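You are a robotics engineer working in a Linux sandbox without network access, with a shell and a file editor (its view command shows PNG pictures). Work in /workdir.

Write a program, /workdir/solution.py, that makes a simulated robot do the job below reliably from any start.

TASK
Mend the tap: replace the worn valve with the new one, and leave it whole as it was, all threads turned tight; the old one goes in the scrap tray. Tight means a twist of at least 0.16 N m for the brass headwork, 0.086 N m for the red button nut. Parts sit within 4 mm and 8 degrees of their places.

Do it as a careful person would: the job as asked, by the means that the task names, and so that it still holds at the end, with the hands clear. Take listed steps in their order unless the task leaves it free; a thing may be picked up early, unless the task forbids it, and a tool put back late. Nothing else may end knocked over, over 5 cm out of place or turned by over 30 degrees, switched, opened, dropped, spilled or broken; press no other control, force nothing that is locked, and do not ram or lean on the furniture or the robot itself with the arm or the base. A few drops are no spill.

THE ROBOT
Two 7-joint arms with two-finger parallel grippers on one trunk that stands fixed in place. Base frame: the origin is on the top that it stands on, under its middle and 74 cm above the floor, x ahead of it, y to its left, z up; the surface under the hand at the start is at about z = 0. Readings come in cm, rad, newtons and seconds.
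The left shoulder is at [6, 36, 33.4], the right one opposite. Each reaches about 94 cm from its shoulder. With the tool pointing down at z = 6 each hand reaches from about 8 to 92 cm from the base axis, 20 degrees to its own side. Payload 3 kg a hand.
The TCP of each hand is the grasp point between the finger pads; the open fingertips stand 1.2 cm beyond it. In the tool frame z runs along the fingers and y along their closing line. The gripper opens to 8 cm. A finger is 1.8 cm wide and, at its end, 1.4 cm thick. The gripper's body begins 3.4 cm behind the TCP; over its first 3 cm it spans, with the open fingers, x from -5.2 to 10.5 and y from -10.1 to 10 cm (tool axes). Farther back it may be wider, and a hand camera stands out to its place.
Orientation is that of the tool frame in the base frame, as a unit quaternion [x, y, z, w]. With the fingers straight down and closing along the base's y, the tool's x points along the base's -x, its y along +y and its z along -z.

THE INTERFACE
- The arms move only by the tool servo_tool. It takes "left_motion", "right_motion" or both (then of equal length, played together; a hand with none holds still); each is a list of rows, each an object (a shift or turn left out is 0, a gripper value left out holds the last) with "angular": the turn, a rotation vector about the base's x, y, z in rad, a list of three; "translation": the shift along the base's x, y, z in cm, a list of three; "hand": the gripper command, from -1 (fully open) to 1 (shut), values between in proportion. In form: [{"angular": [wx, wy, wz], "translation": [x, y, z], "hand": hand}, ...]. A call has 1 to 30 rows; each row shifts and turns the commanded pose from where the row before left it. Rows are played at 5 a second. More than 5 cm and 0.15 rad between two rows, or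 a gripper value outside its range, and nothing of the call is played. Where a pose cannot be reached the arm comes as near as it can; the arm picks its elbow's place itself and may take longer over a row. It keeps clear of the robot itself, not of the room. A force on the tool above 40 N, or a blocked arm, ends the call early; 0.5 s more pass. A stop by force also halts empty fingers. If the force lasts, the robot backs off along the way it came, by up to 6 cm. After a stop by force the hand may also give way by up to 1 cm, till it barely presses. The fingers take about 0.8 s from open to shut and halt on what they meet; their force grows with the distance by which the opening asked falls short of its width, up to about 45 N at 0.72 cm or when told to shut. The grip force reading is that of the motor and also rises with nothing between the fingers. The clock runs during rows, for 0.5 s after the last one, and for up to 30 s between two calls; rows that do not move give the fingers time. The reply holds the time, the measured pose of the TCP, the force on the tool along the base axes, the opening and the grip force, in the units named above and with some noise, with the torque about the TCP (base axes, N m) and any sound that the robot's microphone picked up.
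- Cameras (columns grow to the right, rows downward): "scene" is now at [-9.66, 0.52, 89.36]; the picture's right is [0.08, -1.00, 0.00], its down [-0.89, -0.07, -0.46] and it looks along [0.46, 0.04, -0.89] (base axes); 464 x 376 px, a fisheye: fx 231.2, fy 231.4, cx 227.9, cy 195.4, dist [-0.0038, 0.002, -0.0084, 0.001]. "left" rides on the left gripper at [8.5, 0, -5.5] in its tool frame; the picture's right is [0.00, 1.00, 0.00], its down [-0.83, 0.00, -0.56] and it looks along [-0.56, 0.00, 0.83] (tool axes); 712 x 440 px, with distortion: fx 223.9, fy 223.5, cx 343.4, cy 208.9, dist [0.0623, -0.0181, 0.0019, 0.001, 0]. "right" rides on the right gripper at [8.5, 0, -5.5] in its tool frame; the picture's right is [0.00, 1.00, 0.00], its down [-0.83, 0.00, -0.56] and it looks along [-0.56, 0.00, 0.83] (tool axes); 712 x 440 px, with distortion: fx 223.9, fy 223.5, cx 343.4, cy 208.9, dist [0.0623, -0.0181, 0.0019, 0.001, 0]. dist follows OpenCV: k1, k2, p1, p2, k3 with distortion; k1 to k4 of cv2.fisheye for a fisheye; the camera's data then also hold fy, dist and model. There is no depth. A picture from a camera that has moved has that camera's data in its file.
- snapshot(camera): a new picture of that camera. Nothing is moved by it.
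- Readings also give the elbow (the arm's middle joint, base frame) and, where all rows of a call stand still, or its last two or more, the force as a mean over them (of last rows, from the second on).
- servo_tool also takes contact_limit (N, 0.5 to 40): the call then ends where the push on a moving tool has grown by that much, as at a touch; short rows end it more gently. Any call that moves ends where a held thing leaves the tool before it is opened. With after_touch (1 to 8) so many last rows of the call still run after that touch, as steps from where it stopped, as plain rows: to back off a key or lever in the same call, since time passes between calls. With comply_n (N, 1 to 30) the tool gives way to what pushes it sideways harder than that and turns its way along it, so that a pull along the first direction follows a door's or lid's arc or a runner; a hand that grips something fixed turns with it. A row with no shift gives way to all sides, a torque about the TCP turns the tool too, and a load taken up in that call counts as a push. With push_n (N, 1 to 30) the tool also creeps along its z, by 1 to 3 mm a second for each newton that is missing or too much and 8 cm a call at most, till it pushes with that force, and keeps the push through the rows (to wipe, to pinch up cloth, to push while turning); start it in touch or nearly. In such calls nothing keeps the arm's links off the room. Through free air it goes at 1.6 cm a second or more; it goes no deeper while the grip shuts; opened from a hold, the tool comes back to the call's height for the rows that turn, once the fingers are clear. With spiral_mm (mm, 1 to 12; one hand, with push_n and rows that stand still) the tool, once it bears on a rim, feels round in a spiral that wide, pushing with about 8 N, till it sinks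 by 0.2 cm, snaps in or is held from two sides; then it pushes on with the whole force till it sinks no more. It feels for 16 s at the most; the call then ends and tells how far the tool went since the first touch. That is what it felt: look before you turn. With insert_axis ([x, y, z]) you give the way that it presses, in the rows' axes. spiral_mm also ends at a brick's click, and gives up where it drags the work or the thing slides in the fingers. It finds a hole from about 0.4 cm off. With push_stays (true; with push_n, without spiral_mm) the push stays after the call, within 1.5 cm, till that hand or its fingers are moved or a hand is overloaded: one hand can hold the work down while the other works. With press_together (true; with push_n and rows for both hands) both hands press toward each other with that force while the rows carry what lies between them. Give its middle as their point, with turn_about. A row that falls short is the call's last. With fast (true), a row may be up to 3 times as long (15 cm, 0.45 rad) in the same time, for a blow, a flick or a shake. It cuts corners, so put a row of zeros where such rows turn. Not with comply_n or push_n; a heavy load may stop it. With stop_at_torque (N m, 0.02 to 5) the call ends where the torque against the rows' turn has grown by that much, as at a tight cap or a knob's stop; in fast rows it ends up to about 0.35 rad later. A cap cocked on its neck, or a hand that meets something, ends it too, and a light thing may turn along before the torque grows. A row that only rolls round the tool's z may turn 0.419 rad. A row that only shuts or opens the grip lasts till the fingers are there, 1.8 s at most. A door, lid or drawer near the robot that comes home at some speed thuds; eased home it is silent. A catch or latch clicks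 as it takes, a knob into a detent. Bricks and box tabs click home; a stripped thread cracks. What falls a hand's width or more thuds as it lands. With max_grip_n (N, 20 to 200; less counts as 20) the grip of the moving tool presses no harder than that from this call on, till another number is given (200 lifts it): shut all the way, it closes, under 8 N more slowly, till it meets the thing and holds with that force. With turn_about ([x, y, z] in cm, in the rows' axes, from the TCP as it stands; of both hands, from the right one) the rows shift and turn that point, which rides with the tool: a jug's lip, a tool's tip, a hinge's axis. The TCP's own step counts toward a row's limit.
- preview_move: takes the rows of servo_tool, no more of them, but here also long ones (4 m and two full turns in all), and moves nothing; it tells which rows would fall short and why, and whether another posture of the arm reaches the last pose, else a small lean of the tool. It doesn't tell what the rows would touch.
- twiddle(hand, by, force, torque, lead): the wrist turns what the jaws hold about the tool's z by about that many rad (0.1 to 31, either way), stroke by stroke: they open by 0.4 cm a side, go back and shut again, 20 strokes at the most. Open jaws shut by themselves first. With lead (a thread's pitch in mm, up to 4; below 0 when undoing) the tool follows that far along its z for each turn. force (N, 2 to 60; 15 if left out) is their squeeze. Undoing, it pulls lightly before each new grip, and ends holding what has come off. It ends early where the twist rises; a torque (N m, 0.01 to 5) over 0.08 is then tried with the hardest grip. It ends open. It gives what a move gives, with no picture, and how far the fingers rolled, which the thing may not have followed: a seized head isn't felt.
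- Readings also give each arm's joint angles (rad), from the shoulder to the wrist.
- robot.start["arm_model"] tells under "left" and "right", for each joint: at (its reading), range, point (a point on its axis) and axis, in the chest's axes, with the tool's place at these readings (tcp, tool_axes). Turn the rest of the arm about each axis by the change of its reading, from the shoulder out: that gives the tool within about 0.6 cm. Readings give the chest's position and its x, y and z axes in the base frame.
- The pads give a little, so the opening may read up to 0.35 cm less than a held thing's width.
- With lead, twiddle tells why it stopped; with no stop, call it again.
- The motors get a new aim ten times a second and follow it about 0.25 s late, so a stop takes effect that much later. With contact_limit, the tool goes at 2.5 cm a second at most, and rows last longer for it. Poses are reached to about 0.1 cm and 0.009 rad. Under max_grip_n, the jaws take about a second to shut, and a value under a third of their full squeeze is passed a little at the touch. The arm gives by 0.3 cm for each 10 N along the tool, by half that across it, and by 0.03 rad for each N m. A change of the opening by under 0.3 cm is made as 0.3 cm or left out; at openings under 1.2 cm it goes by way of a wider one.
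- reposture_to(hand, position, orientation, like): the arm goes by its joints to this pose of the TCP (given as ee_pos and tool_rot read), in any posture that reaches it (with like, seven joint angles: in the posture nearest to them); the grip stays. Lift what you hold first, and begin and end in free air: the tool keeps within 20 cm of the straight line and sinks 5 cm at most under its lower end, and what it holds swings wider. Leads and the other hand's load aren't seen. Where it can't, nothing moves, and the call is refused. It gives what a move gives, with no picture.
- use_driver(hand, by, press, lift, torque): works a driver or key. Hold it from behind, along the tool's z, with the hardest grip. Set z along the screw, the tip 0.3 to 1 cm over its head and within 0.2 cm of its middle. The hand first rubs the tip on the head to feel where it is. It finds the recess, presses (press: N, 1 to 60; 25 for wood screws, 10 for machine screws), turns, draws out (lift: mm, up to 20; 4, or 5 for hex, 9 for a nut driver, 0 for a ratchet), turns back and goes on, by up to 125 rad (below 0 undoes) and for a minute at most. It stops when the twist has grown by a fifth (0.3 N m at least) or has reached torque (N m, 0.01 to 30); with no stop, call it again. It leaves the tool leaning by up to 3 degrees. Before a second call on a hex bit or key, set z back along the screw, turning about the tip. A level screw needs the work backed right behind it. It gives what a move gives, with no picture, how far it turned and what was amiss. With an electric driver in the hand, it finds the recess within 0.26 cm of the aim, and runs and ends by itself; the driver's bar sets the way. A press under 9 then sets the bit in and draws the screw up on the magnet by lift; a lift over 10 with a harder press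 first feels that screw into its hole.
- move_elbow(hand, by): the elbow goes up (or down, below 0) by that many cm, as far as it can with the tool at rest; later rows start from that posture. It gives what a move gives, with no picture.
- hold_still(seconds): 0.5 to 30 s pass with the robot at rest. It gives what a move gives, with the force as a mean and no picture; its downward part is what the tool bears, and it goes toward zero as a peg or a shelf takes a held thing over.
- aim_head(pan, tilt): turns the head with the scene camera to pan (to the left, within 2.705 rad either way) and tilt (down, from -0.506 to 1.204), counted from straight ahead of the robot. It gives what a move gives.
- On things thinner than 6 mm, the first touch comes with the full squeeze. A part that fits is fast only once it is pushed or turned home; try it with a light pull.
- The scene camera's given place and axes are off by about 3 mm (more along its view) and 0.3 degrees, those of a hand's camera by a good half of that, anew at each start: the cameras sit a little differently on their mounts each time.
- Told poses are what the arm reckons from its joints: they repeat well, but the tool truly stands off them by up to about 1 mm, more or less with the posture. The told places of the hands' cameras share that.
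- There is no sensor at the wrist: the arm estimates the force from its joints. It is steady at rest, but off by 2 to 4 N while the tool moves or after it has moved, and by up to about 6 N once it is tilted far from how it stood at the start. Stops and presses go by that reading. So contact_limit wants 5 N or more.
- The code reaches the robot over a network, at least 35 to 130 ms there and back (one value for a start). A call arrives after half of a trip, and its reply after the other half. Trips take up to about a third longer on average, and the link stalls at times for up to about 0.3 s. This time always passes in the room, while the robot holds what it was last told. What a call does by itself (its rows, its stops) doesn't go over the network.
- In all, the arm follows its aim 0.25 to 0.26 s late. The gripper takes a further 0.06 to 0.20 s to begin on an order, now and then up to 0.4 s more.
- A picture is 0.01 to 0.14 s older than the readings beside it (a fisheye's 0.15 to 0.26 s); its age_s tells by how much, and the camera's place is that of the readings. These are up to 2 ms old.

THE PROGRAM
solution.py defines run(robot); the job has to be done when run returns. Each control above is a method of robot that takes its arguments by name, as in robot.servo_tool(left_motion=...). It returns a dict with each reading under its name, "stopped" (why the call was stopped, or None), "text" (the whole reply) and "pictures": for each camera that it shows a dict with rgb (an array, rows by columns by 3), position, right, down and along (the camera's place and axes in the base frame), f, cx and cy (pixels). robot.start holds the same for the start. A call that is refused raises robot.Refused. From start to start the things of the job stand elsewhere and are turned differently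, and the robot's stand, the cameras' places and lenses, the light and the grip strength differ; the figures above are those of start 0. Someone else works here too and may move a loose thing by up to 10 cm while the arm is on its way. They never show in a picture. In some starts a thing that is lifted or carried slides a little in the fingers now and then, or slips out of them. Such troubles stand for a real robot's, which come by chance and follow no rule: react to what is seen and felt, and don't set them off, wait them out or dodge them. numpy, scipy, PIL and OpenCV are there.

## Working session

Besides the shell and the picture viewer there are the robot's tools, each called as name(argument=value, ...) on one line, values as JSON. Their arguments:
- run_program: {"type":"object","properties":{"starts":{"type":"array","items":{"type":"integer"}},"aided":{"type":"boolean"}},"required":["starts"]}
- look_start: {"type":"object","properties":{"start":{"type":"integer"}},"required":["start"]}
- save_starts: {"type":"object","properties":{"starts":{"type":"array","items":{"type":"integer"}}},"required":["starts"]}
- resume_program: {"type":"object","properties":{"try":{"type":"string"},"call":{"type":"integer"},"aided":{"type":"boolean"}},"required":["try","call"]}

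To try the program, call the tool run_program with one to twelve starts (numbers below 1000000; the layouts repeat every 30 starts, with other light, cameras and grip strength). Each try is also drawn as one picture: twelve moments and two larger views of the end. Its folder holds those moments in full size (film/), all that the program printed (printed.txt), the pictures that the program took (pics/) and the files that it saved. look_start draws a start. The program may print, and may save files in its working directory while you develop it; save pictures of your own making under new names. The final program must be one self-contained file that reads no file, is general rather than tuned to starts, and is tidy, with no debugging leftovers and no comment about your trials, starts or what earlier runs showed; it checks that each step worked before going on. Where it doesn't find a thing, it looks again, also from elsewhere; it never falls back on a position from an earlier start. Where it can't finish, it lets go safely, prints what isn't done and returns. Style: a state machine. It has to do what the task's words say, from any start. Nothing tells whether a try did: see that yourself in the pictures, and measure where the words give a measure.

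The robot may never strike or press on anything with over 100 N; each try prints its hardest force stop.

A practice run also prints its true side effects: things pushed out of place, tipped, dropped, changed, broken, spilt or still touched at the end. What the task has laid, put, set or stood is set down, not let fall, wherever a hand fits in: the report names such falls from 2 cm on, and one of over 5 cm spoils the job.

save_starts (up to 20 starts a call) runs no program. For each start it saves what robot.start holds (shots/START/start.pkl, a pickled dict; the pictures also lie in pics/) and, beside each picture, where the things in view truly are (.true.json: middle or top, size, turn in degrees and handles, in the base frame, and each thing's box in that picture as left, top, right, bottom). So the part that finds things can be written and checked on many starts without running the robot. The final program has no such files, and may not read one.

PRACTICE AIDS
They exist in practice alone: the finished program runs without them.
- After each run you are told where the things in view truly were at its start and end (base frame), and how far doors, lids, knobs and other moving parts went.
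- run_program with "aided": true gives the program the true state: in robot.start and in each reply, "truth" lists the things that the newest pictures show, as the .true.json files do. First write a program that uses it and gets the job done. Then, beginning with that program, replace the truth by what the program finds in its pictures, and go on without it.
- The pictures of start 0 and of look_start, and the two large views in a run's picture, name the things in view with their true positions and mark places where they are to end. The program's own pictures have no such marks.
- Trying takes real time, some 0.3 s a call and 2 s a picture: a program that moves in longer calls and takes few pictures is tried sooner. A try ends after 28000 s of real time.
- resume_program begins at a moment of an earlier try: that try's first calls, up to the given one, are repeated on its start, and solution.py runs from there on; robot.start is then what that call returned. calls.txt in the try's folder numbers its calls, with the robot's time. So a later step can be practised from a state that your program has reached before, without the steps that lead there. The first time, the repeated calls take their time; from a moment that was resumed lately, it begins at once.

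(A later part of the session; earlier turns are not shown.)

```bash
cd /workdir; python3 -c "
import json,pickle
for i in range(30):
    d=json.load(open(f'shots/{i}/pics/000_scene.true.json'))
    s=pickle.load(open(f'shots/{i}/start.pkl','rb'))
    L=[v for k,v in d.items() if isinstance(v,list)][0]
    print(i, s['left_ee_pos'], s['right_ee_pos'], s['chest position'], s['head pan, tilt'], s['pictures']['scene']['position'])
    print('    ', '; '.join(f\"{t['name']} {t.get('centre',t.get('top'))} {t.get('size')} {t.get('yaw')}\" for t in L))
"
```

```text
0 [47.76, 32.34, 39.93] [54.17, -14.26, 41.79] [-0.0, -0.01, 33.39] [0.082, 1.093] [-9.66  0.52 89.36]
     pillar tap [21.2, 8.4, 4.8] [14.0, 16.0, 9.5] -124.0; new valve [27.3, 26.7, 2.6] [2.1, 2.1, 3.3] -92.0; bell cover [22.5, 7.6, 11.0] [4.0, 4.2, 3.0] -124.0; cross handle [22.5, 7.6, 14.4] [5.8, 5.8, 1.3] -124.0; scrap [29.6, -24.2, 0.4] [11.4, 12.4] -96.0; tap leaflet [49.3, 43.3, 13.3] [42.0, 19.3, 26.5] -84.0; orange t-shirt [59.3, 3.9, 3.6] None None; white washing tub [59.0, 3.0, 4.5] [30.0, 23.0, 9.0] -90.0; spares board [27.3, 26.7, 0.5] [10.0, 10.0, 0.9] -92.0
1 [47.15, 44.4, 35.17] [48.09, -6.23, 37.54] [-0.0, 0.01, 33.39] [0.799, 0.894] [-10.71   5.44  90.75]
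     pillar tap [20.0, 13.1, 4.8] [14.0, 16.0, 9.5] -103.0; bell cover [21.5, 12.8, 11.0] [4.0, 4.2, 3.0] -103.0; cross handle [21.5, 12.8, 14.4] [5.8, 5.8, 1.3] -103.0; scrap [24.5, -15.2, 0.4] [11.4, 12.4] -86.0; tap leaflet [42.0, 52.0, 13.3] [42.0, 19.3, 26.5] -90.0; orange t-shirt [54.3, 13.9, 3.6] None None; white washing tub [54.0, 13.0, 4.5] [30.0, 23.0, 9.0] -90.0; spares board [22.0, 37.0, 0.5] [10.0, 10.0, 0.9] -90.0; scrap tray [24.5, -15.2, 1.3] [12.0, 13.0, 2.5] -86.0
2 [42.64, 36.38, 35.92] [48.17, -5.72, 39.39] [0.01, -0.01, 33.41] [0.262, 1.119] [-10.03   1.6   89.19]
     pillar tap [23.0, 9.9, 4.8] [14.0, 16.0, 9.5] -115.0; new valve [27.0, 42.0, 2.6] [2.1, 2.1, 3.3] -90.0; bell cover [24.3, 9.3, 11.0] [4.0, 4.2, 3.0] -115.0; cross handle [24.3, 9.3, 14.4] [5.8, 5.8, 1.3] -115.0; scrap [31.6, -13.3, 0.4] [11.4, 12.4] -73.0; tap leaflet [49.2, 55.8, 13.3] [42.0, 19.3, 26.5] -92.0; spares board [27.0, 42.0, 0.5] [10.0, 10.0, 0.9] -90.0; orange t-shirt [59.3, 18.9, 3.6] None None; white washing tub [59.0, 18.0, 4.5] [30.0, 23.0, 9.0] -90.0; scrap tray [31.6, -13.3, 1.3] [12.0, 13.0, 2.5] -73.0
3 [41.29, 32.69, 37.52] [57.78, -1.41, 38.16] [0.01, 0.0, 33.39] [0.033, 1.201] [-10.41   0.2   88.71]
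     pillar tap [25.1, 14.5, 4.8] [14.0, 16.0, 9.5] -17.0; new valve [27.7, 30.8, 1.7] [2.1, 2.1, 3.3] 120.0; bell cover [25.5, 15.9, 11.0] [4.0, 4.2, 3.0] -17.0; black spindle collar [25.5, 15.9, 13.1] [2.0, 2.1, 1.2] -17.0; cross handle [25.5, 15.9, 14.4] [5.8, 5.8, 1.3] -17.0; red button nut [25.5, 15.9, 15.6] [1.9, 1.9, 1.2] -17.0; scrap [34.6, -17.1, 0.4] [11.4, 12.4] -98.0; tap leaflet [53.5, 50.9, 13.3] [42.0, 19.3, 26.5] -90.0; orange t-shirt [64.3, 13.9, 3.6] None None; spares board [32.0, 37.0, 0.5] [10.0, 10.0, 0.9] -90.0; white washing tub [64.0, 13.0, 4.5] [30.0, 23.0, 9.0] -90.0
4 [49.56, 35.05, 33.95] [48.33, -4.42, 39.47] [-0.01, -0.0, 33.41] [0.113, 0.757] [-7.8   0.93 91.83]
     pillar tap [29.4, 15.2, 4.8] [14.0, 16.0, 9.5] -113.0; bell cover [30.8, 14.6, 11.0] [4.0, 4.2, 3.0] -113.0; black spindle collar [30.8, 14.6, 13.1] [2.0, 2.1, 1.2] -113.0; cross handle [30.8, 14.6, 14.4] [5.8, 5.8, 1.3] -113.0; red button nut [30.8, 14.6, 15.6] [1.9, 1.9, 1.2] -113.0; scrap [23.7, -16.5, 0.4] [11.4, 12.4] -78.0; tap leaflet [43.1, 52.2, 13.3] [42.0, 19.3, 26.5] -87.0; orange t-shirt [54.3, 13.9, 3.6] None None; white washing tub [54.0, 13.0, 4.5] [30.0, 23.0, 9.0] -90.0; spares board [22.7, 35.0, 0.5] [10.0, 10.0, 0.9] -89.0
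5 [44.01, 45.84, 44.15] [48.54, 0.24, 35.53] [0.0, 0.0, 33.4] [0.098, 1.093] [-9.67  0.62 89.36]
     pillar tap [22.3, 16.1, 4.8] [14.0, 16.0, 9.5] -70.0; new valve [22.0, 37.0, 2.6] [2.1, 2.1, 3.3] -90.0; bell cover [23.7, 16.6, 11.0] [4.0, 4.2, 3.0] -70.0; cross handle [23.7, 16.6, 14.4] [5.8, 5.8, 1.3] -70.0; scrap [26.4, -18.3, 0.4] [11.4, 12.4] -87.0; orange t-shirt [54.3, 13.9, 3.6] None None; white washing tub [54.0, 13.0, 4.5] [30.0, 23.0, 9.0] -90.0; tap leaflet [43.4, 51.0, 13.3] [42.0, 19.3, 26.5] -89.0
6 [40.4, 42.1, 36.32] [51.21, 6.96, 37.39] [0.01, 0.01, 33.39] [-0.52, 1.201] [-11.15  -2.78  88.72]
     pillar tap [17.2, 16.4, 4.8] [14.0, 16.0, 9.5] -108.0; new valve [22.0, 32.0, 2.6] [2.1, 2.1, 3.3] -90.0; bell cover [18.7, 15.9, 11.0] [4.0, 4.2, 3.0] -108.0; cross handle [18.7, 15.9, 14.4] [5.8, 5.8, 1.3] -108.0; scrap [27.0, -19.7, 0.4] [11.4, 12.4] -60.0; tap leaflet [43.8, 48.4, 13.3] [42.0, 19.3, 26.5] -86.0; orange t-shirt [54.3, 8.9, 3.6] None None; white washing tub [54.0, 8.0, 4.5] [30.0, 23.0, 9.0] -90.0; spares board [22.0, 32.0, 0.5] [10.0, 10.0, 0.9] -90.0
7 [41.16, 53.11, 36.71] [48.29, 4.24, 39.35] [-0.02, 0.02, 33.38] [0.724, 0.871] [-10.22   5.11  90.92]
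     pillar tap [21.9, 17.0, 4.8] [14.0, 16.0, 9.5] -138.0; new valve [22.4, 36.5, 2.6] [2.1, 2.1, 3.3] -86.0; bell cover [22.9, 15.9, 11.0] [4.0, 4.2, 3.0] -138.0; cross handle [22.9, 15.9, 14.4] [5.8, 5.8, 1.3] -138.0; scrap [24.3, -15.3, 0.4] [11.4, 12.4] -73.0; tap leaflet [42.1, 54.0, 13.3] [42.0, 19.3, 26.5] -90.0; orange t-shirt [54.3, 13.9, 3.6] None None; white washing tub [54.0, 13.0, 4.5] [30.0, 23.0, 9.0] -90.0; spares board [22.4, 36.5, 0.5] [10.0, 10.0, 0.9] -86.0
8 [44.87, 50.01, 35.98] [48.41, -3.21, 33.51] [-0.0, 0.01, 33.4] [0.461, 1.08] [-10.04   2.96  89.07]
     pillar tap [26.3, 15.8, 4.8] [14.0, 16.0, 9.5] -54.0; new valve [27.0, 42.0, 2.6] [2.1, 2.1, 3.3] -90.0; bell cover [27.5, 16.7, 11.0] [4.0, 4.2, 3.0] -54.0; black spindle collar [27.5, 16.7, 13.1] [2.0, 2.1, 1.2] -54.0; cross handle [27.5, 16.7, 14.4] [5.8, 5.8, 1.3] -54.0; scrap [28.1, -14.1, 0.4] [11.4, 12.4] -78.0; tap leaflet [49.3, 58.7, 13.3] [42.0, 19.3, 26.5] -89.0; orange t-shirt [59.3, 18.9, 3.6] None None; white washing tub [59.0, 18.0, 4.5] [30.0, 23.0, 9.0] -90.0; scrap tray [28.1, -14.1, 1.3] [12.0, 13.0, 2.5] -78.0; spares board [27.0, 42.0, 0.5] [10.0, 10.0, 0.9] -90.0
9 [39.66, 44.81, 38.96] [55.28, -2.69, 39.67] [-0.01, 0.0, 33.4] [0.024, 1.201] [-10.41   0.13  88.72]
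     pillar tap [20.2, 15.2, 4.8] [14.0, 16.0, 9.5] -172.0; new valve [22.0, 37.0, 2.6] [2.1, 2.1, 3.3] -90.0; bell cover [20.4, 13.7, 11.0] [4.0, 4.2, 3.0] -172.0; cross handle [20.4, 13.7, 14.4] [5.8, 5.8, 1.3] -172.0; scrap [27.5, -17.7, 0.4] [11.4, 12.4] -79.0; tap leaflet [44.2, 51.3, 13.3] [42.0, 19.3, 26.5] -92.0; orange t-shirt [54.3, 13.9, 3.6] None None; white washing tub [54.0, 13.0, 4.5] [30.0, 23.0, 9.0] -90.0; spares board [22.0, 37.0, 0.5] [10.0, 10.0, 0.9] -90.0
10 [59.77, 32.69, 33.88] [51.07, -17.28, 42.27] [-0.01, 0.0, 33.38] [-0.182, 1.201] [-10.5   -1.01  88.72]
     pillar tap [32.5, 6.6, 4.8] [14.0, 16.0, 9.5] -110.0; new valve [32.0, 32.0, 2.6] [2.1, 2.1, 3.3] -90.0; bell cover [33.9, 6.1, 11.0] [4.0, 4.2, 3.0] -110.0; black spindle collar [33.9, 6.1, 13.1] [2.0, 2.1, 1.2] -110.0; cross handle [33.9, 6.1, 14.4] [5.8, 5.8, 1.3] -110.0; red button nut [33.9, 6.1, 15.6] [1.9, 1.9, 1.2] -110.0; scrap [35.6, -20.7, 0.4] [11.4, 12.4] -81.0; tap leaflet [53.8, 47.0, 13.3] [42.0, 19.3, 26.5] -90.0; orange t-shirt [64.3, 8.9, 3.6] None None; white washing tub [64.0, 8.0, 4.5] [30.0, 23.0, 9.0] -90.0; spares board [32.0, 32.0, 0.5] [10.0, 10.0, 0.9] -90.0; scrap tray [35.6, -20.7, 1.3] [12.0, 13.0, 2.5] -81.0
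11 [43.62, 49.16, 33.71] [48.14, 6.17, 44.05] [-0.01, 0.0, 33.4] [-0.197, 1.201] [-10.51  -1.1   88.71]
     pillar tap [25.5, 23.6, 4.8] [14.0, 16.0, 9.5] -119.0; new valve [27.5, 41.2, 2.6] [2.1, 2.1, 3.3] -92.0; bell cover [26.8, 22.9, 11.0] [4.0, 4.2, 3.0] -119.0; cross handle [26.8, 22.9, 14.4] [5.8, 5.8, 1.3] -119.0; scrap [29.1, -13.9, 0.4] [11.4, 12.4] -110.0; tap leaflet [49.1, 56.9, 13.3] [42.0, 19.3, 26.5] -86.0; spares board [27.5, 41.2, 0.5] [10.0, 10.0, 0.9] -92.0; orange t-shirt [59.3, 18.9, 3.6] None None; white washing tub [59.0, 18.0, 4.5] [30.0, 23.0, 9.0] -90.0
12 [52.32, 45.26, 40.38] [62.13, -10.67, 40.74] [0.02, 0.0, 33.39] [0.684, 1.201] [-11.67   3.53  88.71]
     pillar tap [18.8, 9.5, 4.8] [14.0, 16.0, 9.5] -70.0; bell cover [20.2, 10.0, 11.0] [4.0, 4.2, 3.0] -70.0; cross handle [20.2, 10.0, 14.4] [5.8, 5.8, 1.3] -70.0; scrap [26.1, -14.9, 0.4] [11.4, 12.4] -88.0; tap leaflet [44.2, 53.4, 13.3] [42.0, 19.3, 26.5] -87.0
13 [39.02, 53.3, 38.86] [48.07, 6.87, 40.91] [-0.0, -0.01, 33.41] [0.572, 1.147] [-10.98   3.24  89.02]
     pillar tap [19.9, 17.8, 4.8] [14.0, 16.0, 9.5] -66.0; new valve [27.0, 37.0, 2.6] [2.1, 2.1, 3.3] -90.0; bell cover [21.2, 18.4, 11.0] [4.0, 4.2, 3.0] -66.0; black spindle collar [21.2, 18.4, 13.1] [2.0, 2.1, 1.2] -66.0; cross handle [21.2, 18.4, 14.4] [5.8, 5.8, 1.3] -66.0; red button nut [21.2, 18.4, 15.6] [1.9, 1.9, 1.2] -66.0; scrap [28.2, -14.9, 0.4] [11.4, 12.4] -109.0; tap leaflet [48.9, 52.7, 13.3] [42.0, 19.3, 26.5] -85.0; orange t-shirt [59.3, 13.9, 3.6] None None; white washing tub [59.0, 13.0, 4.5] [30.0, 23.0, 9.0] -90.0; spares board [27.0, 37.0, 0.5] [10.0, 10.0, 0.9] -90.0
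14 [42.89, 52.09, 33.56] [48.52, 2.34, 43.76] [0.0, -0.0, 33.4] [-0.182, 1.047] [-9.44 -1.21 89.65]
     pillar tap [27.9, 20.2, 4.8] [14.0, 16.0, 9.5] -66.0; bell cover [29.3, 20.8, 11.0] [4.0, 4.2, 3.0] -66.0; black spindle collar [29.3, 20.8, 13.1] [2.0, 2.1, 1.2] -66.0; cross handle [29.3, 20.8, 14.4] [5.8, 5.8, 1.3] -66.0; red button nut [29.3, 20.8, 15.6] [1.9, 1.9, 1.2] -66.0; scrap [23.1, -11.4, 0.4] [11.4, 12.4] -102.0; tap leaflet [42.5, 58.7, 13.3] [42.0, 19.3, 26.5] -91.0; spares board [22.0, 42.0, 0.5] [10.0, 10.0, 0.9] -90.0; orange t-shirt [54.3, 18.9, 3.6] None None; white washing tub [54.0, 18.0, 4.5] [30.0, 23.0, 9.0] -90.0
15 [43.11, 33.2, 43.65] [48.17, -5.83, 39.95] [0.02, -0.0, 33.4] [0.515, 1.107] [-10.55   3.09  89.27]
     pillar tap [22.4, 13.6, 4.8] [14.0, 16.0, 9.5] -131.0; new valve [32.0, 37.0, 2.6] [2.1, 2.1, 3.3] -90.0; bell cover [23.5, 12.6, 11.0] [4.0, 4.2, 3.0] -131.0; cross handle [23.5, 12.6, 14.4] [5.8, 5.8, 1.3] -131.0; scrap [34.3, -15.4, 0.4] [11.4, 12.4] -117.0; tap leaflet [53.8, 53.3, 13.3] [42.0, 19.3, 26.5] -91.0; scrap tray [34.3, -15.4, 1.3] [12.0, 13.0, 2.5] -117.0; orange t-shirt [64.3, 13.9, 3.6] None None; white washing tub [64.0, 13.0, 4.5] [30.0, 23.0, 9.0] -90.0; spares board [32.0, 37.0, 0.5] [10.0, 10.0, 0.9] -90.0
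16 [50.12, 29.12, 41.24] [54.89, -18.59, 39.21] [0.0, 0.01, 33.39] [-0.084, 1.201] [-10.43  -0.46  88.71]
     pillar tap [17.2, 7.3, 4.8] [14.0, 16.0, 9.5] -74.0; bell cover [18.7, 7.7, 11.0] [4.0, 4.2, 3.0] -74.0; cross handle [18.7, 7.7, 14.4] [5.8, 5.8, 1.3] -74.0; scrap [23.1, -24.5, 0.4] [11.4, 12.4] -100.0; tap leaflet [42.5, 43.6, 13.3] [42.0, 19.3, 26.5] -90.0; orange t-shirt [54.3, 3.9, 3.6] None None; white washing tub [54.0, 3.0, 4.5] [30.0, 23.0, 9.0] -90.0
17 [42.14, 42.5, 37.39] [48.31, -4.78, 43.32] [0.0, -0.01, 33.39] [0.55, 1.201] [-11.23   2.92  88.72]
     pillar tap [31.6, 15.3, 4.8] [14.0, 16.0, 9.5] -87.0; new valve [22.0, 32.0, 2.6] [2.1, 2.1, 3.3] -90.0; bell cover [33.1, 15.3, 11.0] [4.0, 4.2, 3.0] -87.0; black spindle collar [33.1, 15.3, 13.1] [2.0, 2.1, 1.2] -87.0; cross handle [33.1, 15.3, 14.4] [5.8, 5.8, 1.3] -87.0; red button nut [33.1, 15.3, 15.6] [1.9, 1.9, 1.2] -87.0; scrap [27.0, -22.9, 0.4] [11.4, 12.4] -92.0; tap leaflet [43.8, 47.9, 13.3] [42.0, 19.3, 26.5] -90.0; orange t-shirt [54.3, 8.9, 3.6] None None; white washing tub [54.0, 8.0, 4.5] [30.0, 23.0, 9.0] -90.0; spares board [22.0, 32.0, 0.5] [10.0, 10.0, 0.9] -90.0
18 [53.26, 36.43, 42.51] [59.14, -14.18, 38.69] [-0.01, 0.02, 33.39] [0.586, 0.977] [-10.08   3.94  90.13]
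     pillar tap [18.2, 9.6, 4.8] [14.0, 16.0, 9.5] -112.0; bell cover [19.5, 9.0, 11.0] [4.0, 4.2, 3.0] -112.0; cross handle [19.5, 9.0, 14.4] [5.8, 5.8, 1.3] -112.0; scrap [26.0, -21.1, 0.4] [11.4, 12.4] -85.0; tap leaflet [43.4, 47.7, 13.3] [42.0, 19.3, 26.5] -90.0; orange t-shirt [54.3, 8.9, 3.6] None None; white washing tub [54.0, 8.0, 4.5] [30.0, 23.0, 9.0] -90.0
19 [61.39, 24.78, 39.94] [49.3, -21.18, 35.61] [0.0, 0.0, 33.41] [-0.257, 1.07] [-9.7  -1.65 89.51]
     pillar tap [20.4, 2.8, 4.8] [14.0, 16.0, 9.5] -48.0; bell cover [21.5, 3.8, 11.0] [4.0, 4.2, 3.0] -48.0; cross handle [21.5, 3.8, 14.4] [5.8, 5.8, 1.3] -48.0; scrap [30.0, -21.4, 0.4] [11.4, 12.4] -113.0; orange t-shirt [59.3, 8.9, 3.6] None None; scrap tray [30.0, -21.4, 1.3] [12.0, 13.0, 2.5] -113.0; white washing tub [59.0, 8.0, 4.5] [30.0, 23.0, 9.0] -90.0; tap leaflet [47.5, 46.1, 13.3] [42.0, 19.3, 26.5] -90.0
20 [50.32, 37.03, 39.19] [62.59, -13.15, 35.38] [-0.01, -0.01, 33.4] [-0.48, 1.185] [-10.94  -2.64  88.8 ]
     pillar tap [22.7, 12.1, 4.8] [14.0, 16.0, 9.5] -126.0; bell cover [23.9, 11.2, 11.0] [4.0, 4.2, 3.0] -126.0; cross handle [23.9, 11.2, 14.4] [5.8, 5.8, 1.3] -126.0; scrap [25.1, -17.0, 0.4] [11.4, 12.4] -85.0; tap leaflet [43.3, 53.4, 13.3] [42.0, 19.3, 26.5] -88.0; orange t-shirt [54.3, 13.9, 3.6] None None; white washing tub [54.0, 13.0, 4.5] [30.0, 23.0, 9.0] -90.0
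21 [49.82, 31.4, 41.57] [54.05, -15.69, 37.81] [0.0, -0.01, 33.42] [-0.618, 1.201] [-11.45  -3.24  88.71]
     pillar tap [22.7, 7.3, 4.8] [14.0, 16.0, 9.5] -128.0; bell cover [23.9, 6.4, 11.0] [4.0, 4.2, 3.0] -128.0; cross handle [23.9, 6.4, 14.4] [5.8, 5.8, 1.3] -128.0; scrap [31.1, -16.5, 0.4] [11.4, 12.4] -95.0; tap leaflet [47.0, 52.0, 13.3] [42.0, 19.3, 26.5] -90.0; orange t-shirt [59.3, 13.9, 3.6] None None; scrap tray [31.1, -16.5, 1.3] [12.0, 13.0, 2.5] -95.0; white washing tub [59.0, 13.0, 4.5] [30.0, 23.0, 9.0] -90.0
22 [45.07, 33.27, 43.63] [48.49, -0.99, 42.39] [0.0, 0.0, 33.4] [0.358, 1.154] [-10.44   2.08  88.98]
     pillar tap [21.8, 10.9, 4.8] [14.0, 16.0, 9.5] -61.0; bell cover [23.1, 11.6, 11.0] [4.0, 4.2, 3.0] -61.0; cross handle [23.1, 11.6, 14.4] [5.8, 5.8, 1.3] -61.0; scrap [26.4, -11.9, 0.4] [11.4, 12.4] -75.0; tap leaflet [44.3, 58.3, 13.3] [42.0, 19.3, 26.5] -87.0; orange t-shirt [54.3, 18.9, 3.6] None None; white washing tub [54.0, 18.0, 4.5] [30.0, 23.0, 9.0] -90.0
23 [55.5, 0.72, 43.26] [35.55, -39.09, 38.9] [-0.0, 0.0, 33.38] [-0.028, 0.906] [-8.48 -0.2  90.66]
     pillar tap [19.3, -6.5, 4.8] [14.0, 16.0, 9.5] -71.0; bell cover [20.7, -6.0, 11.0] [4.0, 4.2, 3.0] -71.0; black spindle collar [20.7, -6.0, 13.1] [2.0, 2.1, 1.2] -71.0; cross handle [20.7, -6.0, 14.4] [5.8, 5.8, 1.3] -71.0; red button nut [20.7, -6.0, 15.6] [1.9, 1.9, 1.2] -71.0; scrap [21.8, -27.6, 0.4] [11.4, 12.4] -86.0; orange t-shirt [49.3, 3.9, 3.6] None None; white washing tub [49.0, 3.0, 4.5] [30.0, 23.0, 9.0] -90.0; scrap tray [21.8, -27.6, 1.3] [12.0, 13.0, 2.5] -86.0
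24 [50.26, 24.5, 34.73] [55.3, -21.63, 33.93] [0.0, 0.01, 33.4] [-0.274, 0.791] [-8.2  -2.2  91.56]
     pillar tap [31.7, 6.6, 4.8] [14.0, 16.0, 9.5] -46.0; bell cover [32.8, 7.7, 11.0] [4.0, 4.2, 3.0] -46.0; cross handle [32.8, 7.7, 14.4] [5.8, 5.8, 1.3] -46.0; scrap [29.1, -21.6, 0.4] [11.4, 12.4] -97.0; tap leaflet [47.9, 48.2, 13.3] [42.0, 19.3, 26.5] -89.0; orange t-shirt [59.3, 8.9, 3.6] None None; white washing tub [59.0, 8.0, 4.5] [30.0, 23.0, 9.0] -90.0; spares board [27.0, 32.3, 0.5] [10.0, 10.0, 0.9] -89.0; scrap tray [29.1, -21.6, 1.3] [12.0, 13.0, 2.5] -97.0
25 [62.21, 26.81, 39.14] [50.6, -24.89, 40.6] [-0.01, -0.01, 33.38] [-0.485, 1.162] [-10.8   -2.73  88.93]
     pillar tap [17.9, 5.2, 4.8] [14.0, 16.0, 9.5] -120.0; bell cover [19.2, 4.5, 11.0] [4.0, 4.2, 3.0] -120.0; cross handle [19.2, 4.5, 14.4] [5.8, 5.8, 1.3] -120.0; scrap [28.4, -25.1, 0.4] [11.4, 12.4] -77.0; tap leaflet [48.2, 44.1, 13.3] [42.0, 19.3, 26.5] -89.0; orange t-shirt [59.3, 3.9, 3.6] None None; white washing tub [59.0, 3.0, 4.5] [30.0, 23.0, 9.0] -90.0
26 [43.77, 34.63, 37.45] [53.35, -7.76, 39.22] [-0.01, -0.0, 33.39] [-0.274, 0.817] [-8.32 -2.16 91.34]
     pillar tap [29.9, 10.3, 4.8] [14.0, 16.0, 9.5] -123.0; new valve [32.3, 40.4, 2.6] [2.1, 2.1, 3.3] -90.0; bell cover [31.2, 9.5, 11.0] [4.0, 4.2, 3.0] -123.0; black spindle collar [31.2, 9.5, 13.1] [2.0, 2.1, 1.2] -123.0; cross handle [31.2, 9.5, 14.4] [5.8, 5.8, 1.3] -123.0; red button nut [31.2, 9.5, 15.6] [1.9, 1.9, 1.2] -123.0; scrap [34.9, -9.7, 0.4] [11.4, 12.4] -67.0; tap leaflet [53.8, 58.5, 13.3] [42.0, 19.3, 26.5] -89.0; spares board [32.3, 40.4, 0.5] [10.0, 10.0, 0.9] -90.0; orange t-shirt [64.3, 18.9, 3.6] None None; scrap tray [34.9, -9.7, 1.3] [12.0, 13.0, 2.5] -67.0; white washing tub [64.0, 18.0, 4.5] [30.0, 23.0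, 9.0] -90.0
27 [57.96, 37.8, 33.83] [48.15, -6.46, 35.05] [0.02, -0.0, 33.4] [0.44, 1.187] [-10.85   2.43  88.79]
     pillar tap [29.0, 9.0, 4.8] [14.0, 16.0, 9.5] -53.0; bell cover [30.2, 9.9, 11.0] [4.0, 4.2, 3.0] -53.0; cross handle [30.2, 9.9, 14.4] [5.8, 5.8, 1.3] -53.0; scrap [28.7, -12.0, 0.4] [11.4, 12.4] -65.0; tap leaflet [49.3, 58.9, 13.3] [42.0, 19.3, 26.5] -88.0; orange t-shirt [59.3, 18.9, 3.6] None None; white washing tub [59.0, 18.0, 4.5] [30.0, 23.0, 9.0] -90.0; scrap tray [28.7, -12.0, 1.3] [12.0, 13.0, 2.5] -65.0
28 [45.27, 50.82, 39.51] [50.73, 10.16, 43.27] [-0.01, 0.01, 33.4] [0.641, 1.201] [-11.51   3.35  88.71]
     pillar tap [22.4, 21.1, 4.8] [14.0, 16.0, 9.5] -69.0; new valve [32.0, 37.0, 2.6] [2.1, 2.1, 3.3] -90.0; bell cover [23.8, 21.7, 11.0] [4.0, 4.2, 3.0] -69.0; cross handle [23.8, 21.7, 14.4] [5.8, 5.8, 1.3] -69.0; scrap [33.0, -18.7, 0.4] [11.4, 12.4] -104.0; tap leaflet [54.2, 52.2, 13.3] [42.0, 19.3, 26.5] -94.0; orange t-shirt [64.3, 13.9, 3.6] None None; white washing tub [64.0, 13.0, 4.5] [30.0, 23.0, 9.0] -90.0; spares board [32.0, 37.0, 0.5] [10.0, 10.0, 0.9] -90.0
29 [44.94, 31.92, 37.64] [59.23, -0.54, 40.05] [-0.02, 0.02, 33.39] [-0.126, 1.201] [-10.46  -0.7   88.71]
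     pillar tap [35.1, 15.0, 4.8] [14.0, 16.0, 9.5] -59.0; new valve [27.3, 35.5, 2.6] [2.1, 2.1, 3.3] -96.0; bell cover [36.4, 15.8, 11.0] [4.0, 4.2, 3.0] -59.0; black spindle collar [36.4, 15.8, 13.1] [2.0, 2.1, 1.2] -59.0; cross handle [36.4, 15.8, 14.4] [5.8, 5.8, 1.3] -59.0; red button nut [36.4, 15.8, 15.6] [1.9, 1.9, 1.2] -59.0; scrap [27.6, -14.9, 0.4] [11.4, 12.4] -56.0; tap leaflet [47.7, 52.0, 13.3] [42.0, 19.3, 26.5] -92.0; orange t-shirt [59.3, 13.9, 3.6] None None; white washing tub [59.0, 13.0, 4.5] [30.0, 23.0, 9.0] -90.0; spares board [27.3, 35.5, 0.5] [10.0, 10.0, 0.9] -96.0
```

```bash
cd /workdir; python3 -c "
import pickle, numpy as np
from PIL import Image
for k in range(2):
    rows=[]
    for r in range(4):
        row=[]
        for c in range(4):
            i=min(k*16+r*4+c,29)
            row.append(pickle.load(open(f'shots/{i}/start.pkl','rb'))['pictures']['scene']['rgb'])
        rows.append(np.hstack(row))
    Image.fromarray(np.vstack(rows)).save(f'/tmp/m{k}.png')
"
```

```text
(no output)
```

View /tmp/m0.png

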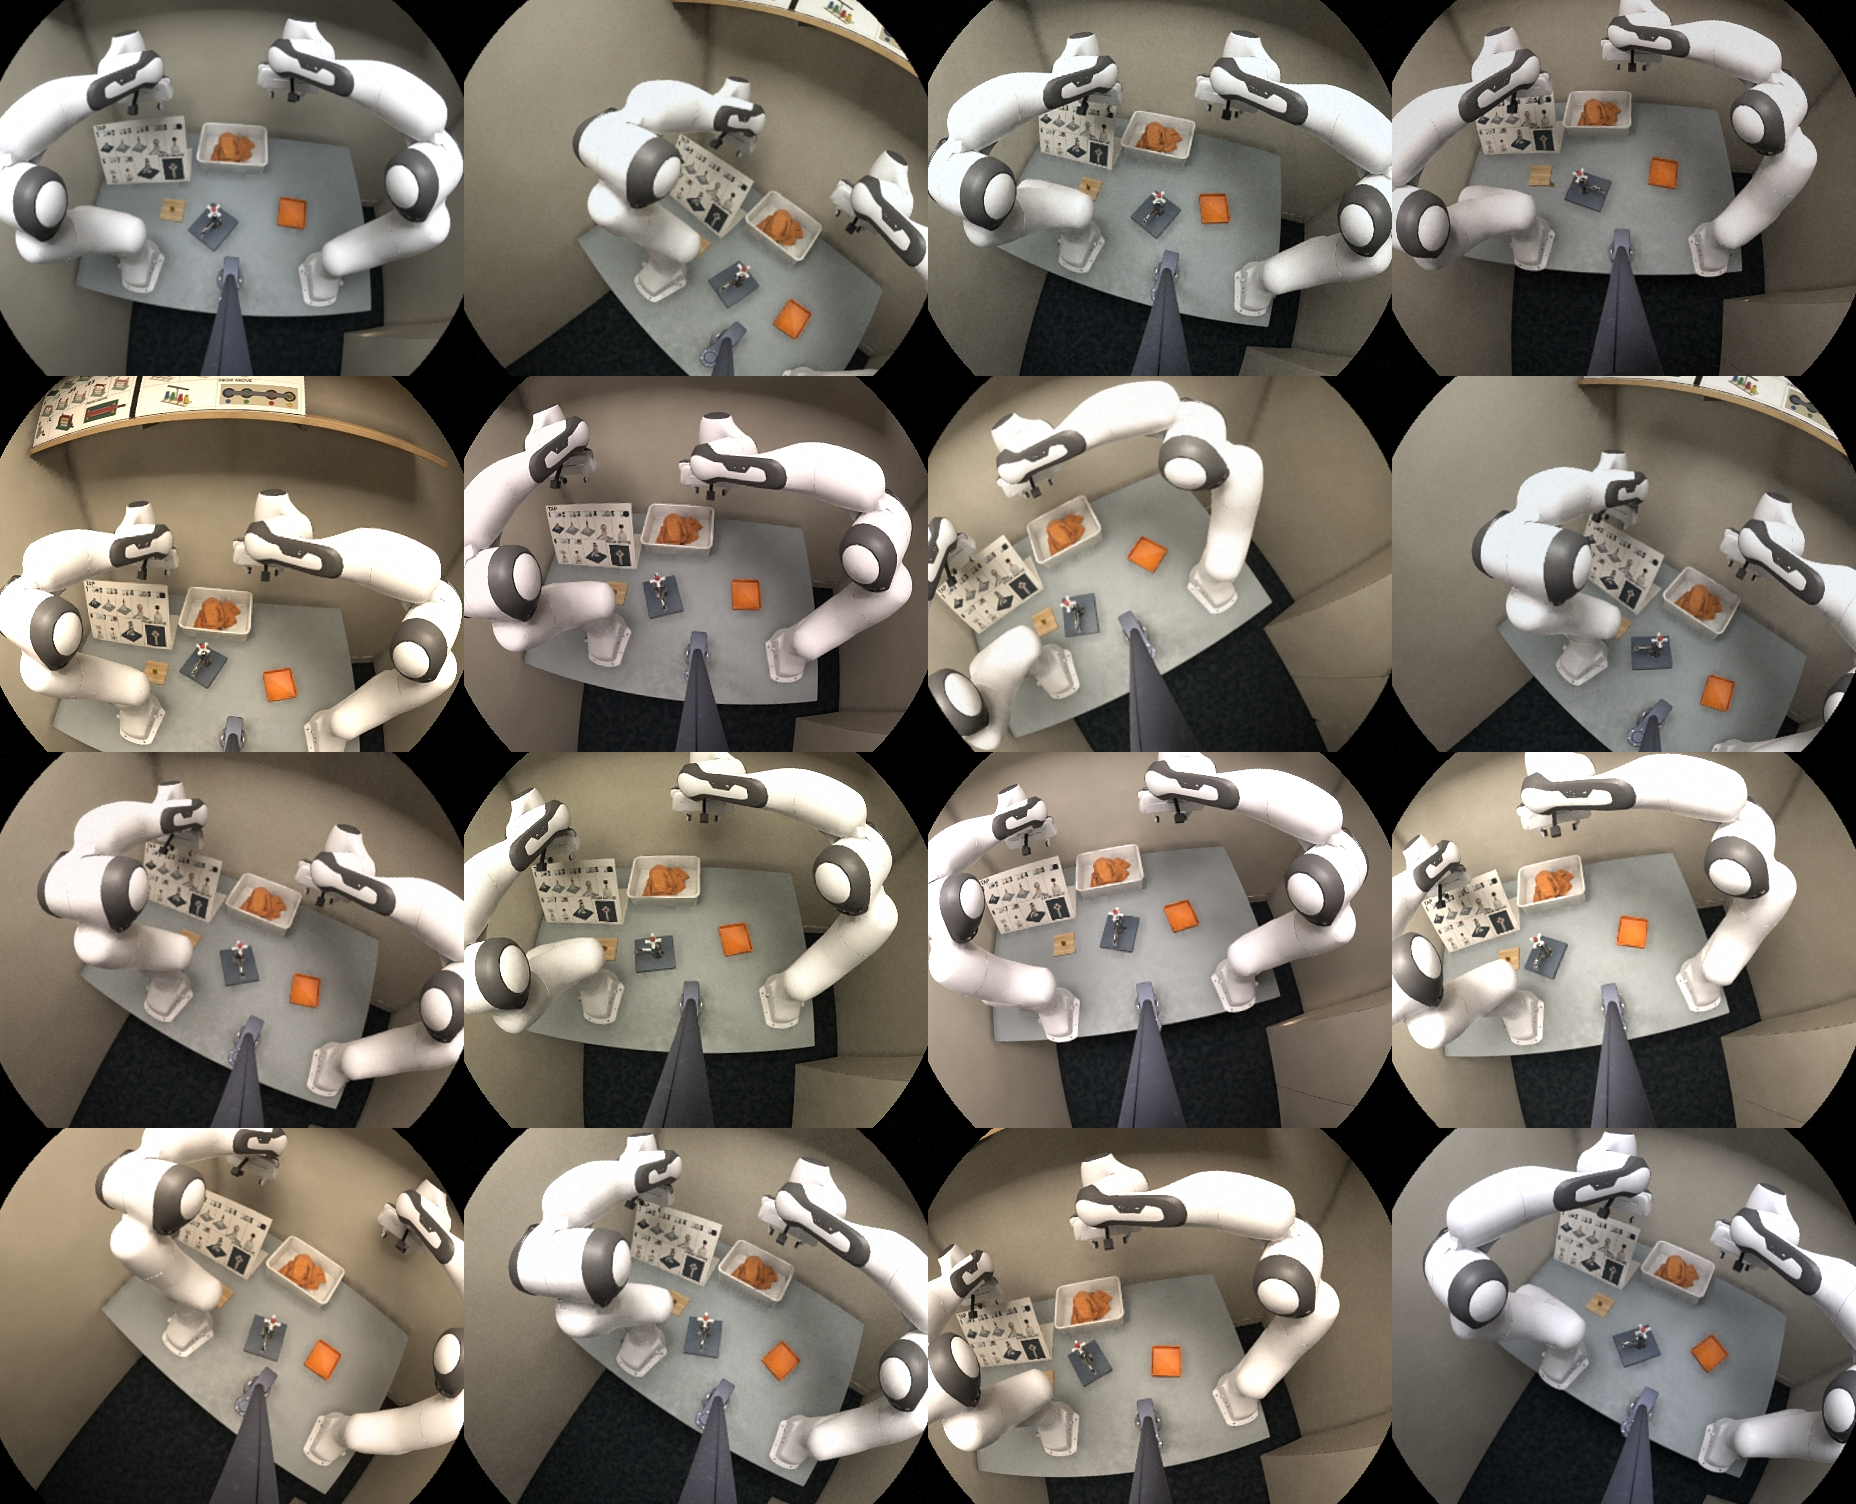

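```bash
mkdir -p /workdir/dev && cd /workdir/dev && cat > lib0.py <<'EOF'
import numpy as np, cv2, json, pickle, math
from scipy.spatial.transform import Rotation as Rot

def down(yaw):
    return Rot.from_euler('z', yaw) * Rot.from_quat([0, 1, 0, 0])

class Dev:
    def __init__(s, robot):
        s.r = robot; s.last = robot.start; s.truth = {}
        s.note(robot.start)
        s.n = 0
    def note(s, rep):
        s.last = rep
        for t in rep.get('truth', []) or []:
            s.truth[t['name']] = t
        return rep
    def pos(s, h): return np.array(s.last[h + '_ee_pos'], float)
    def rot(s, h): return Rot.from_quat(s.last[h + '_tool_rot'])
    def yaw(s, h):
        x = s.rot(h).as_matrix()[:, 0]
        return math.atan2(-x[1], -x[0])
    def rows(s, h, p, R=None, step=4.0, astep=0.14, hand=None, rv=None):
        d = np.array(p, float) - s.pos(h)
        if rv is None:
            rv = np.zeros(3) if R is None else (R * s.rot(h).inv()).as_rotvec()
        n = max(1, int(math.ceil(max(np.linalg.norm(d) / step, np.linalg.norm(rv) / astep))))
        rows = [dict(translation=(d / n).tolist(), angular=(rv / n).tolist()) for _ in range(n)]
        if hand is not None:
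            for r in rows: r['hand'] = hand
        return rows
    def servo(s, h, rows, **k):
        rep = None
        for i in range(0, len(rows), 30):
            rep = s.note(s.r.servo_tool(**{h + '_motion': rows[i:i + 30]}, **k))
            if rep['stopped']:
                print('STOPPED', rep['stopped']); break
        return rep
    def go(s, h, p, R=None, step=4.0, hand=None, **k):
        return s.servo(h, s.rows(h, p, R, step, hand=hand), **k)
    def grip(s, h, w, **k):
        return s.servo(h, [dict(hand=float(1 - w / 4.0))], **k)
    def snap(s, c, tag=None):
        rep = s.note(s.r.snapshot(camera=c))
        if tag:
            pickle.dump(dict(rep), open(tag + '.pkl', 'wb'))
        return rep['pictures'][c]
    def show(s, h, tag=''):
        l = s.last
        print(tag, 't', l['t'], 'p', l[h + '_ee_pos'], 'yaw %.3f' % s.yaw(h), 'F', l[h + '_wrist_force'], 'T', l[h + '_ft_torque'], 'w', l[h + '_grip_width'], 'gf', l[h + '_grip_force'], 'stop', l['stopped'])
    def extra(s):
        for ln in s.last['text'].split('\n'):
            if not ln.startswith(('left_', 'right_', 'chest', 'head ', 't:')): print('   |', ln)
    def tr(s, *names):
        for k, t in s.truth.items():
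            if k in ('orange t-shirt', 'white washing tub', 'tap leaflet'): continue
            if names and not any(n in k for n in names): continue
            print('   T', {a: b for a, b in t.items() if a != 'box'})
EOF
cat > e1.py <<'EOF'
def run(robot):
    d = Dev(robot)
    h = 'right'
    c = np.array(d.truth['cross handle']['centre'])
    print([m for m in dir(robot) if not m.startswith('_')])
    d.go(h, [c[0], c[1], 30], down(1.2)); d.show(h); print(d.last['text']); print(d.last.keys(), d.last['pictures'].keys())
    d.snap(h, 'a0'); d.tr()
    d.go(h, [c[0], c[1], 19], down(1.2)); d.show(h)
    d.snap(h, 'a1'); d.tr()
    d.go(h, [c[0], c[1], 15.6], down(1.2)); d.show(h)
    d.snap(h, 'a2'); d.tr()
    d.go(h, [c[0], c[1], 19], down(1.2))
    d.go(h, [c[0], c[1], 19], down(2.77)); d.show(h)
    d.snap(h, 'a3'); d.tr()
    d.go(h, [c[0], c[1], 25], down(1.2))
    d.go(h, [c[0], c[1]-8, 25], down(1.57))
    d.go(h, [c[0], c[1]-8, 11], down(1.57))
    d.snap(h, 'a4'); d.tr()
    d.go(h, [c[0], c[1]-8, 25], down(1.57))
    b = np.array(d.truth['new valve']['centre'])
    d.go(h, [b[0], b[1], 25], down(1.57))
    d.go(h, [b[0], b[1], 5], down(1.57)); d.show(h)
    d.snap(h, 'a5'); d.tr()
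    d.go(h, [b[0], b[1], 25], down(1.57))
EOF
cat > mk.sh <<'EOF'
#!/bin/bash
cd /workdir/dev; cat "$@" > ../solution.py; python3 -m py_compile ../solution.py
EOF
chmod +x mk.sh; ./mk.sh lib0.py e1.py
```

```text
(no output)
```

run_program(starts=[0], aided=true)

```text
start 0: the program crashed; ended at 3 s after 2 calls; force stops 0; side effects: none; picture: runs/003_start0/film.png
truly, at the start (base frame, cm): pillar tap middle [21.2, 8.4, 4.8], turned -124.0 degrees; new valve middle [27.3, 26.7, 2.6], turned -92.0 degrees; bell cover middle [22.5, 7.6, 11.0], turned -124.0 degrees; cross handle middle [22.5, 7.6, 14.4], turned -124.0 degrees; scrap top [29.6, -24.2, 0.4], turned -96.0 degrees; tap leaflet middle [49.3, 43.3, 13.3], turned -84.0 degrees; orange t-shirt middle [59.3, 3.9, 3.6], its own corners (two of the hem, then the upper outer ends) [[51.4, 3.5, 0.5], [58.6, 4.3, 0.5], [64.2, -5.9, 0.5], [53.8, 11.6, 0.5]], the middle of its top edge [67.7, 1.6, 0.9], 21% lying open; white washing tub middle [59.0, 3.0, 4.5], turned -90.0 degrees; spares board middle [27.3, 26.7, 0.5], turned -92.0 degrees
truly, at the end (base frame, cm): pillar tap middle [21.2, 8.4, 4.8], turned -124.0 degrees; new valve middle [27.3, 26.7, 2.6], turned -92.0 degrees; bell cover middle [22.5, 7.6, 11.0], turned -124.0 degrees; cross handle middle [22.5, 7.6, 14.4], turned -124.0 degrees; red button nut middle [22.5, 7.6, 15.6], turned -124.0 degrees; scrap top [29.6, -24.2, 0.4], turned -96.0 degrees; tap leaflet middle [49.3, 43.3, 13.3], turned -84.0 degrees; spares board middle [27.3, 26.7, 0.5], turned -92.0 degrees; scrap tray middle [29.6, -24.2, 1.3], turned -96.0 degrees
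ol's z of: [2.618, -3.665]
chest position: [-0.0, -0.01, 33.39]
chest axes: [[1.0, 0.0, 0.0], [0.0, 1.0, 0.0], [0.0, 0.0, 1.0]]
head pan, tilt: [0.082, 1.093]
dict_keys(['stopped', 'text', 't', 'left_ee_pos', 'left_tool_rot', 'left_wrist_force', 'left_ft_torque', 'left_grip_width', 'left_grip_force', 'left_joint angles', 'left_elbow', 'right_ee_pos', 'right_tool_rot', 'right_wrist_force', 'right_ft_torque', 'right_grip_width', 'right_grip_force', 'right_joint angles', 'right_elbow', "right joints allow a turn about the tool's z of", 'chest position', 'chest axes', 'head pan, tilt', 'truth', 'pictures']) dict_keys([])
   T {'name': 'pillar tap', 'centre': [21.2, 8.4, 4.8], 'size': [14.0, 16.0, 9.5], 'yaw': -124.0, 'tilt': 0, 'foot_top_z': [0.0, 9.5]}
   T {'name': 'new valve', 'centre': [27.3, 26.7, 2.6], 'size': [2.1, 2.1, 3.3], 'yaw': -92.0, 'tilt': 0, 'foot_top_z': [0.9, 4.2]}
   T {'name': 'bell cover', 'centre': [22.5, 7.6, 11.0], 'size': [4.0, 4.2, 3.0], 'yaw': -124.0, 'tilt': 0, 'foot_top_z': [9.5, 12.5]}
   T {'name': 'cross handle', 'centre': [22.5, 7.6, 14.4], 'size': [5.8, 5.8, 1.3], 'yaw': -124.0, 'tilt': 0, 'foot_top_z': [13.7, 15.0]}
   T {'name': 'scrap', 'top': [29.6, -24.2, 0.4], 'size': [11.4, 12.4], 'yaw': -96.0}
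   T {'name': 'spares board', 'centre': [27.3, 26.7, 0.5], 'size': [10.0, 10.0, 0.9], 'yaw': -92.0, 'tilt': 0, 'foot_top_z': [0.0, 0.9]}
   T {'name': 'scrap tray', 'centre': [29.6, -24.2, 1.3], 'size': [12.0, 13.0, 2.5], 'yaw': -96.0, 'tilt': 0, 'foot_top_z': [0.0, 2.5]}
   T {'name': 'red button nut', 'centre': [22.5, 7.6, 15.6], 'size': [1.9, 1.9, 1.2], 'yaw': -124.0, 'tilt': 0, 'foot_top_z': [15.0, 16.2]}
Traceback (most recent call last):
  File "solution.py", line 65, in run
    d.go(h, [c[0], c[1], 19], down(1.2)); d.show(h)
    ~~~~^^^^^^^^^^^^^^^^^^^^^^^^^^^^^^^^
  File "solution.py", line 39, in go
    return s.servo(h, s.rows(h, p, R, step, hand=hand), **k)
                      ~~~~~~^^^^^^^^^^^^^^^^^^^^^^^^^^
  File "solution.py", line 23, in rows
    d = np.array(p, float) - s.pos(h)
                             ~~~~~^^^
  File "solution.py", line 17, in pos
    def pos(s, h): return np.array(s.last[h + '_ee_pos'], float)
                                   ~~~~~~^^^^^^^^^^^^^^^
KeyError: 'right_ee_pos'
```

```bash
cd /workdir/dev && python3 - <<'EOF'
s=open('lib0.py').read()
s=s.replace("        s.last = rep\n","        if 'right_ee_pos' in rep: s.last = rep\n")
s=s.replace("pickle.dump(dict(rep), open","pickle.dump({**s.last, **rep}, open")
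open('lib0.py','w').write(s)
s=open('e1.py').read()
s=s.replace("; d.tr()","").replace("; print(d.last['text']); print(d.last.keys(), d.last['pictures'].keys())","")
open('e1.py','w').write(s)
EOF
./mk.sh lib0.py e1.py; ls -R ../runs/003_start0; cat ../runs/003_start0/printed.txt | head -30;  cat ../runs/003_start0/calls.txt
```

```text
../runs/003_start0:
a0.pkl
calls.txt
film
film.png
pics
printed.txt
solution.py

../runs/003_start0/film:
00_0s.png
01_0s.png
02_0s.png
03_0s.png
04_0s.png
05_0s.png
06_3s.png
07_3s.png
08_3s.png
09_3s.png
10_3s.png
11_3s.png

../runs/003_start0/pics:
000_left.json
000_left.png
000_right.json
000_right.png
000_scene.json
000_scene.png
002_right.json
002_right.png
['Refused', 'start']
 t 2.9 p [22.46, 7.65, 30.0] yaw 1.198 F [2.0, 1.3, 0.6] T [-0.14, 0.1, 0.07] w 8.0 gf 0.0 stop None
t: 2.9
left_ee_pos: [47.75, 32.35, 39.92]
left_tool_rot: [0.0, 1.0, 0.0, 0.0]
left_wrist_force: [-0.2, -0.5, 0.4]
left_ft_torque: [0.04, 0.0, -0.03]
left_grip_width: 8.0
left_grip_force: 0.1
left_joint angles: [0.084, -0.435, 0.003, 2.342, 0.002, 1.236, 0.086]
left_elbow: [0.21, 36.5, 65.48]
right_ee_pos: [22.46, 7.65, 30.0]
right_tool_rot: [-0.564, 0.826, 0.001, -0.001]
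right_wrist_force: [2.0, 1.3, 0.6]
right_ft_torque: [-0.14, 0.1, 0.07]
right_grip_width: 8.0
right_grip_force: 0.0
right_joint angles: [0.759, -0.225, 0.438, 2.384, 0.119, 0.965, -0.08]
right_elbow: [3.8, -33.31, 65.93]
right joints allow a turn about the tool's z of: [2.618, -3.665]
chest position: [-0.0, -0.01, 33.39]
chest axes: [[1.0, 0.0, 0.0], [0.0, 1.0, 0.0], [0.0, 0.0, 1.0]]
head pan, tilt: [0.082, 1.093]
dict_keys(['stopped', 'text', 't', 'left_ee_pos', 'left_tool_rot', 'left_wrist_force', 'left_ft_torque', 'left_grip_width', 'left_grip_force', 'left_joint angles', 'left_elbow', 'right_ee_pos', 'right_tool_rot', 'right_wrist_force', 'right_ft_torque', 'right_grip_width', 'right_grip_force', 'right_joint angles', 'right_elbow', "right joints allow a turn about the tool's z of", 'chest position', 'chest axes', 'head pan, tilt', 'truth', 'pictures']) dict_keys([])
   T {'name': 'pillar tap', 'centre': [21.2, 8.4, 4.8], 'size': [14.0, 16.0, 9.5], 'yaw': -124.0, 'tilt': 0, 'foot_top_z': [0.0, 9.5]}
   T {'name': 'new valve', 'centre': [27.3, 26.7, 2.6], 'size': [2.1, 2.1, 3.3], 'yaw': -92.0, 'tilt': 0, 'foot_top_z': [0.9, 4.2]}
   T {'name': 'bell cover', 'centre': [22.5, 7.6, 11.0], 'size': [4.0, 4.2, 3.0], 'yaw': -124.0, 'tilt': 0, 'foot_top_z': [9.5, 12.5]}
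   T {'name': 'cross handle', 'centre': [22.5, 7.6, 14.4], 'size': [5.8, 5.8, 1.3], 'yaw': -124.0, 'tilt': 0, 'foot_top_z': [13.7, 15.0]}
   T {'name': 'scrap', 'top': [29.6, -24.2, 0.4], 'size': [11.4, 12.4], 'yaw': -96.0}
   T {'name': 'spares board', 'centre': [27.3, 26.7, 0.5], 'size': [10.0, 10.0, 0.9], 'yaw': -92.0, 'tilt': 0, 'foot_top_z': [0.0, 0.9]}
1 2.9 s servo_tool
2 2.9 s snapshot
```

run_program(starts=[0], aided=true)

```text
start 0: the program ran to its end; ended at 23 s after 18 calls; force stops 0; side effects: none; picture: runs/004_start0/film.png
truly, at the start (base frame, cm): pillar tap middle [21.2, 8.4, 4.8], turned -124.0 degrees; new valve middle [27.3, 26.7, 2.6], turned -92.0 degrees; bell cover middle [22.5, 7.6, 11.0], turned -124.0 degrees; cross handle middle [22.5, 7.6, 14.4], turned -124.0 degrees; scrap top [29.6, -24.2, 0.4], turned -96.0 degrees; tap leaflet middle [49.3, 43.3, 13.3], turned -84.0 degrees; orange t-shirt middle [59.3, 3.9, 3.6], its own corners (two of the hem, then the upper outer ends) [[51.4, 3.5, 0.5], [58.6, 4.3, 0.5], [64.2, -5.9, 0.5], [53.8, 11.6, 0.5]], the middle of its top edge [67.7, 1.6, 0.9], 21% lying open; white washing tub middle [59.0, 3.0, 4.5], turned -90.0 degrees; spares board middle [27.3, 26.7, 0.5], turned -92.0 degrees
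truly, at the end (base frame, cm): pillar tap middle [21.2, 8.4, 4.8], turned -124.0 degrees; new valve middle [27.3, 26.7, 2.6], turned -92.0 degrees; bell cover middle [22.5, 7.6, 11.0], turned -124.0 degrees; cross handle middle [22.5, 7.6, 14.4], turned -124.0 degrees; scrap top [29.6, -24.2, 0.4], turned -96.0 degrees; spares board middle [27.3, 26.7, 0.5], turned -92.0 degrees; tap leaflet middle [49.3, 43.3, 13.3], turned -84.0 degrees; orange t-shirt middle [59.3, 3.9, 3.6], its own corners (two of the hem, then the upper outer ends) [[51.4, 3.5, 0.5], [58.6, 4.3, 0.5], [64.2, -5.9, 0.5], [53.8, 11.6, 0.5]], the middle of its top edge [67.7, 1.6, 0.9], 21% lying open
['Refused', 'start']
 t 2.9 p [22.46, 7.65, 30.0] yaw 1.198 F [2.0, 1.3, 0.6] T [-0.14, 0.1, 0.07] w 8.0 gf 0.0 stop None
 t 4.1 p [22.52, 7.62, 19.04] yaw 1.198 F [0.5, 0.4, -0.4] T [0.03, 0.04, -0.13] w 8.0 gf 0.0 stop None
 t 4.9 p [22.54, 7.57, 15.62] yaw 1.201 F [0.8, -0.1, 0.7] T [0.05, -0.1, 0.1] w 8.0 gf 0.0 stop None
 t 8.6 p [22.57, 7.59, 18.94] yaw 2.775 F [0.2, 0.2, -0.2] T [-0.12, -0.17, -0.07] w 8.0 gf 0.1 stop None
 t 20.0 p [27.24, 26.78, 4.89] yaw 1.572 F [2.0, -0.4, 0.8] T [0.08, 0.13, 0.07] w 8.0 gf 0.0 stop None
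```

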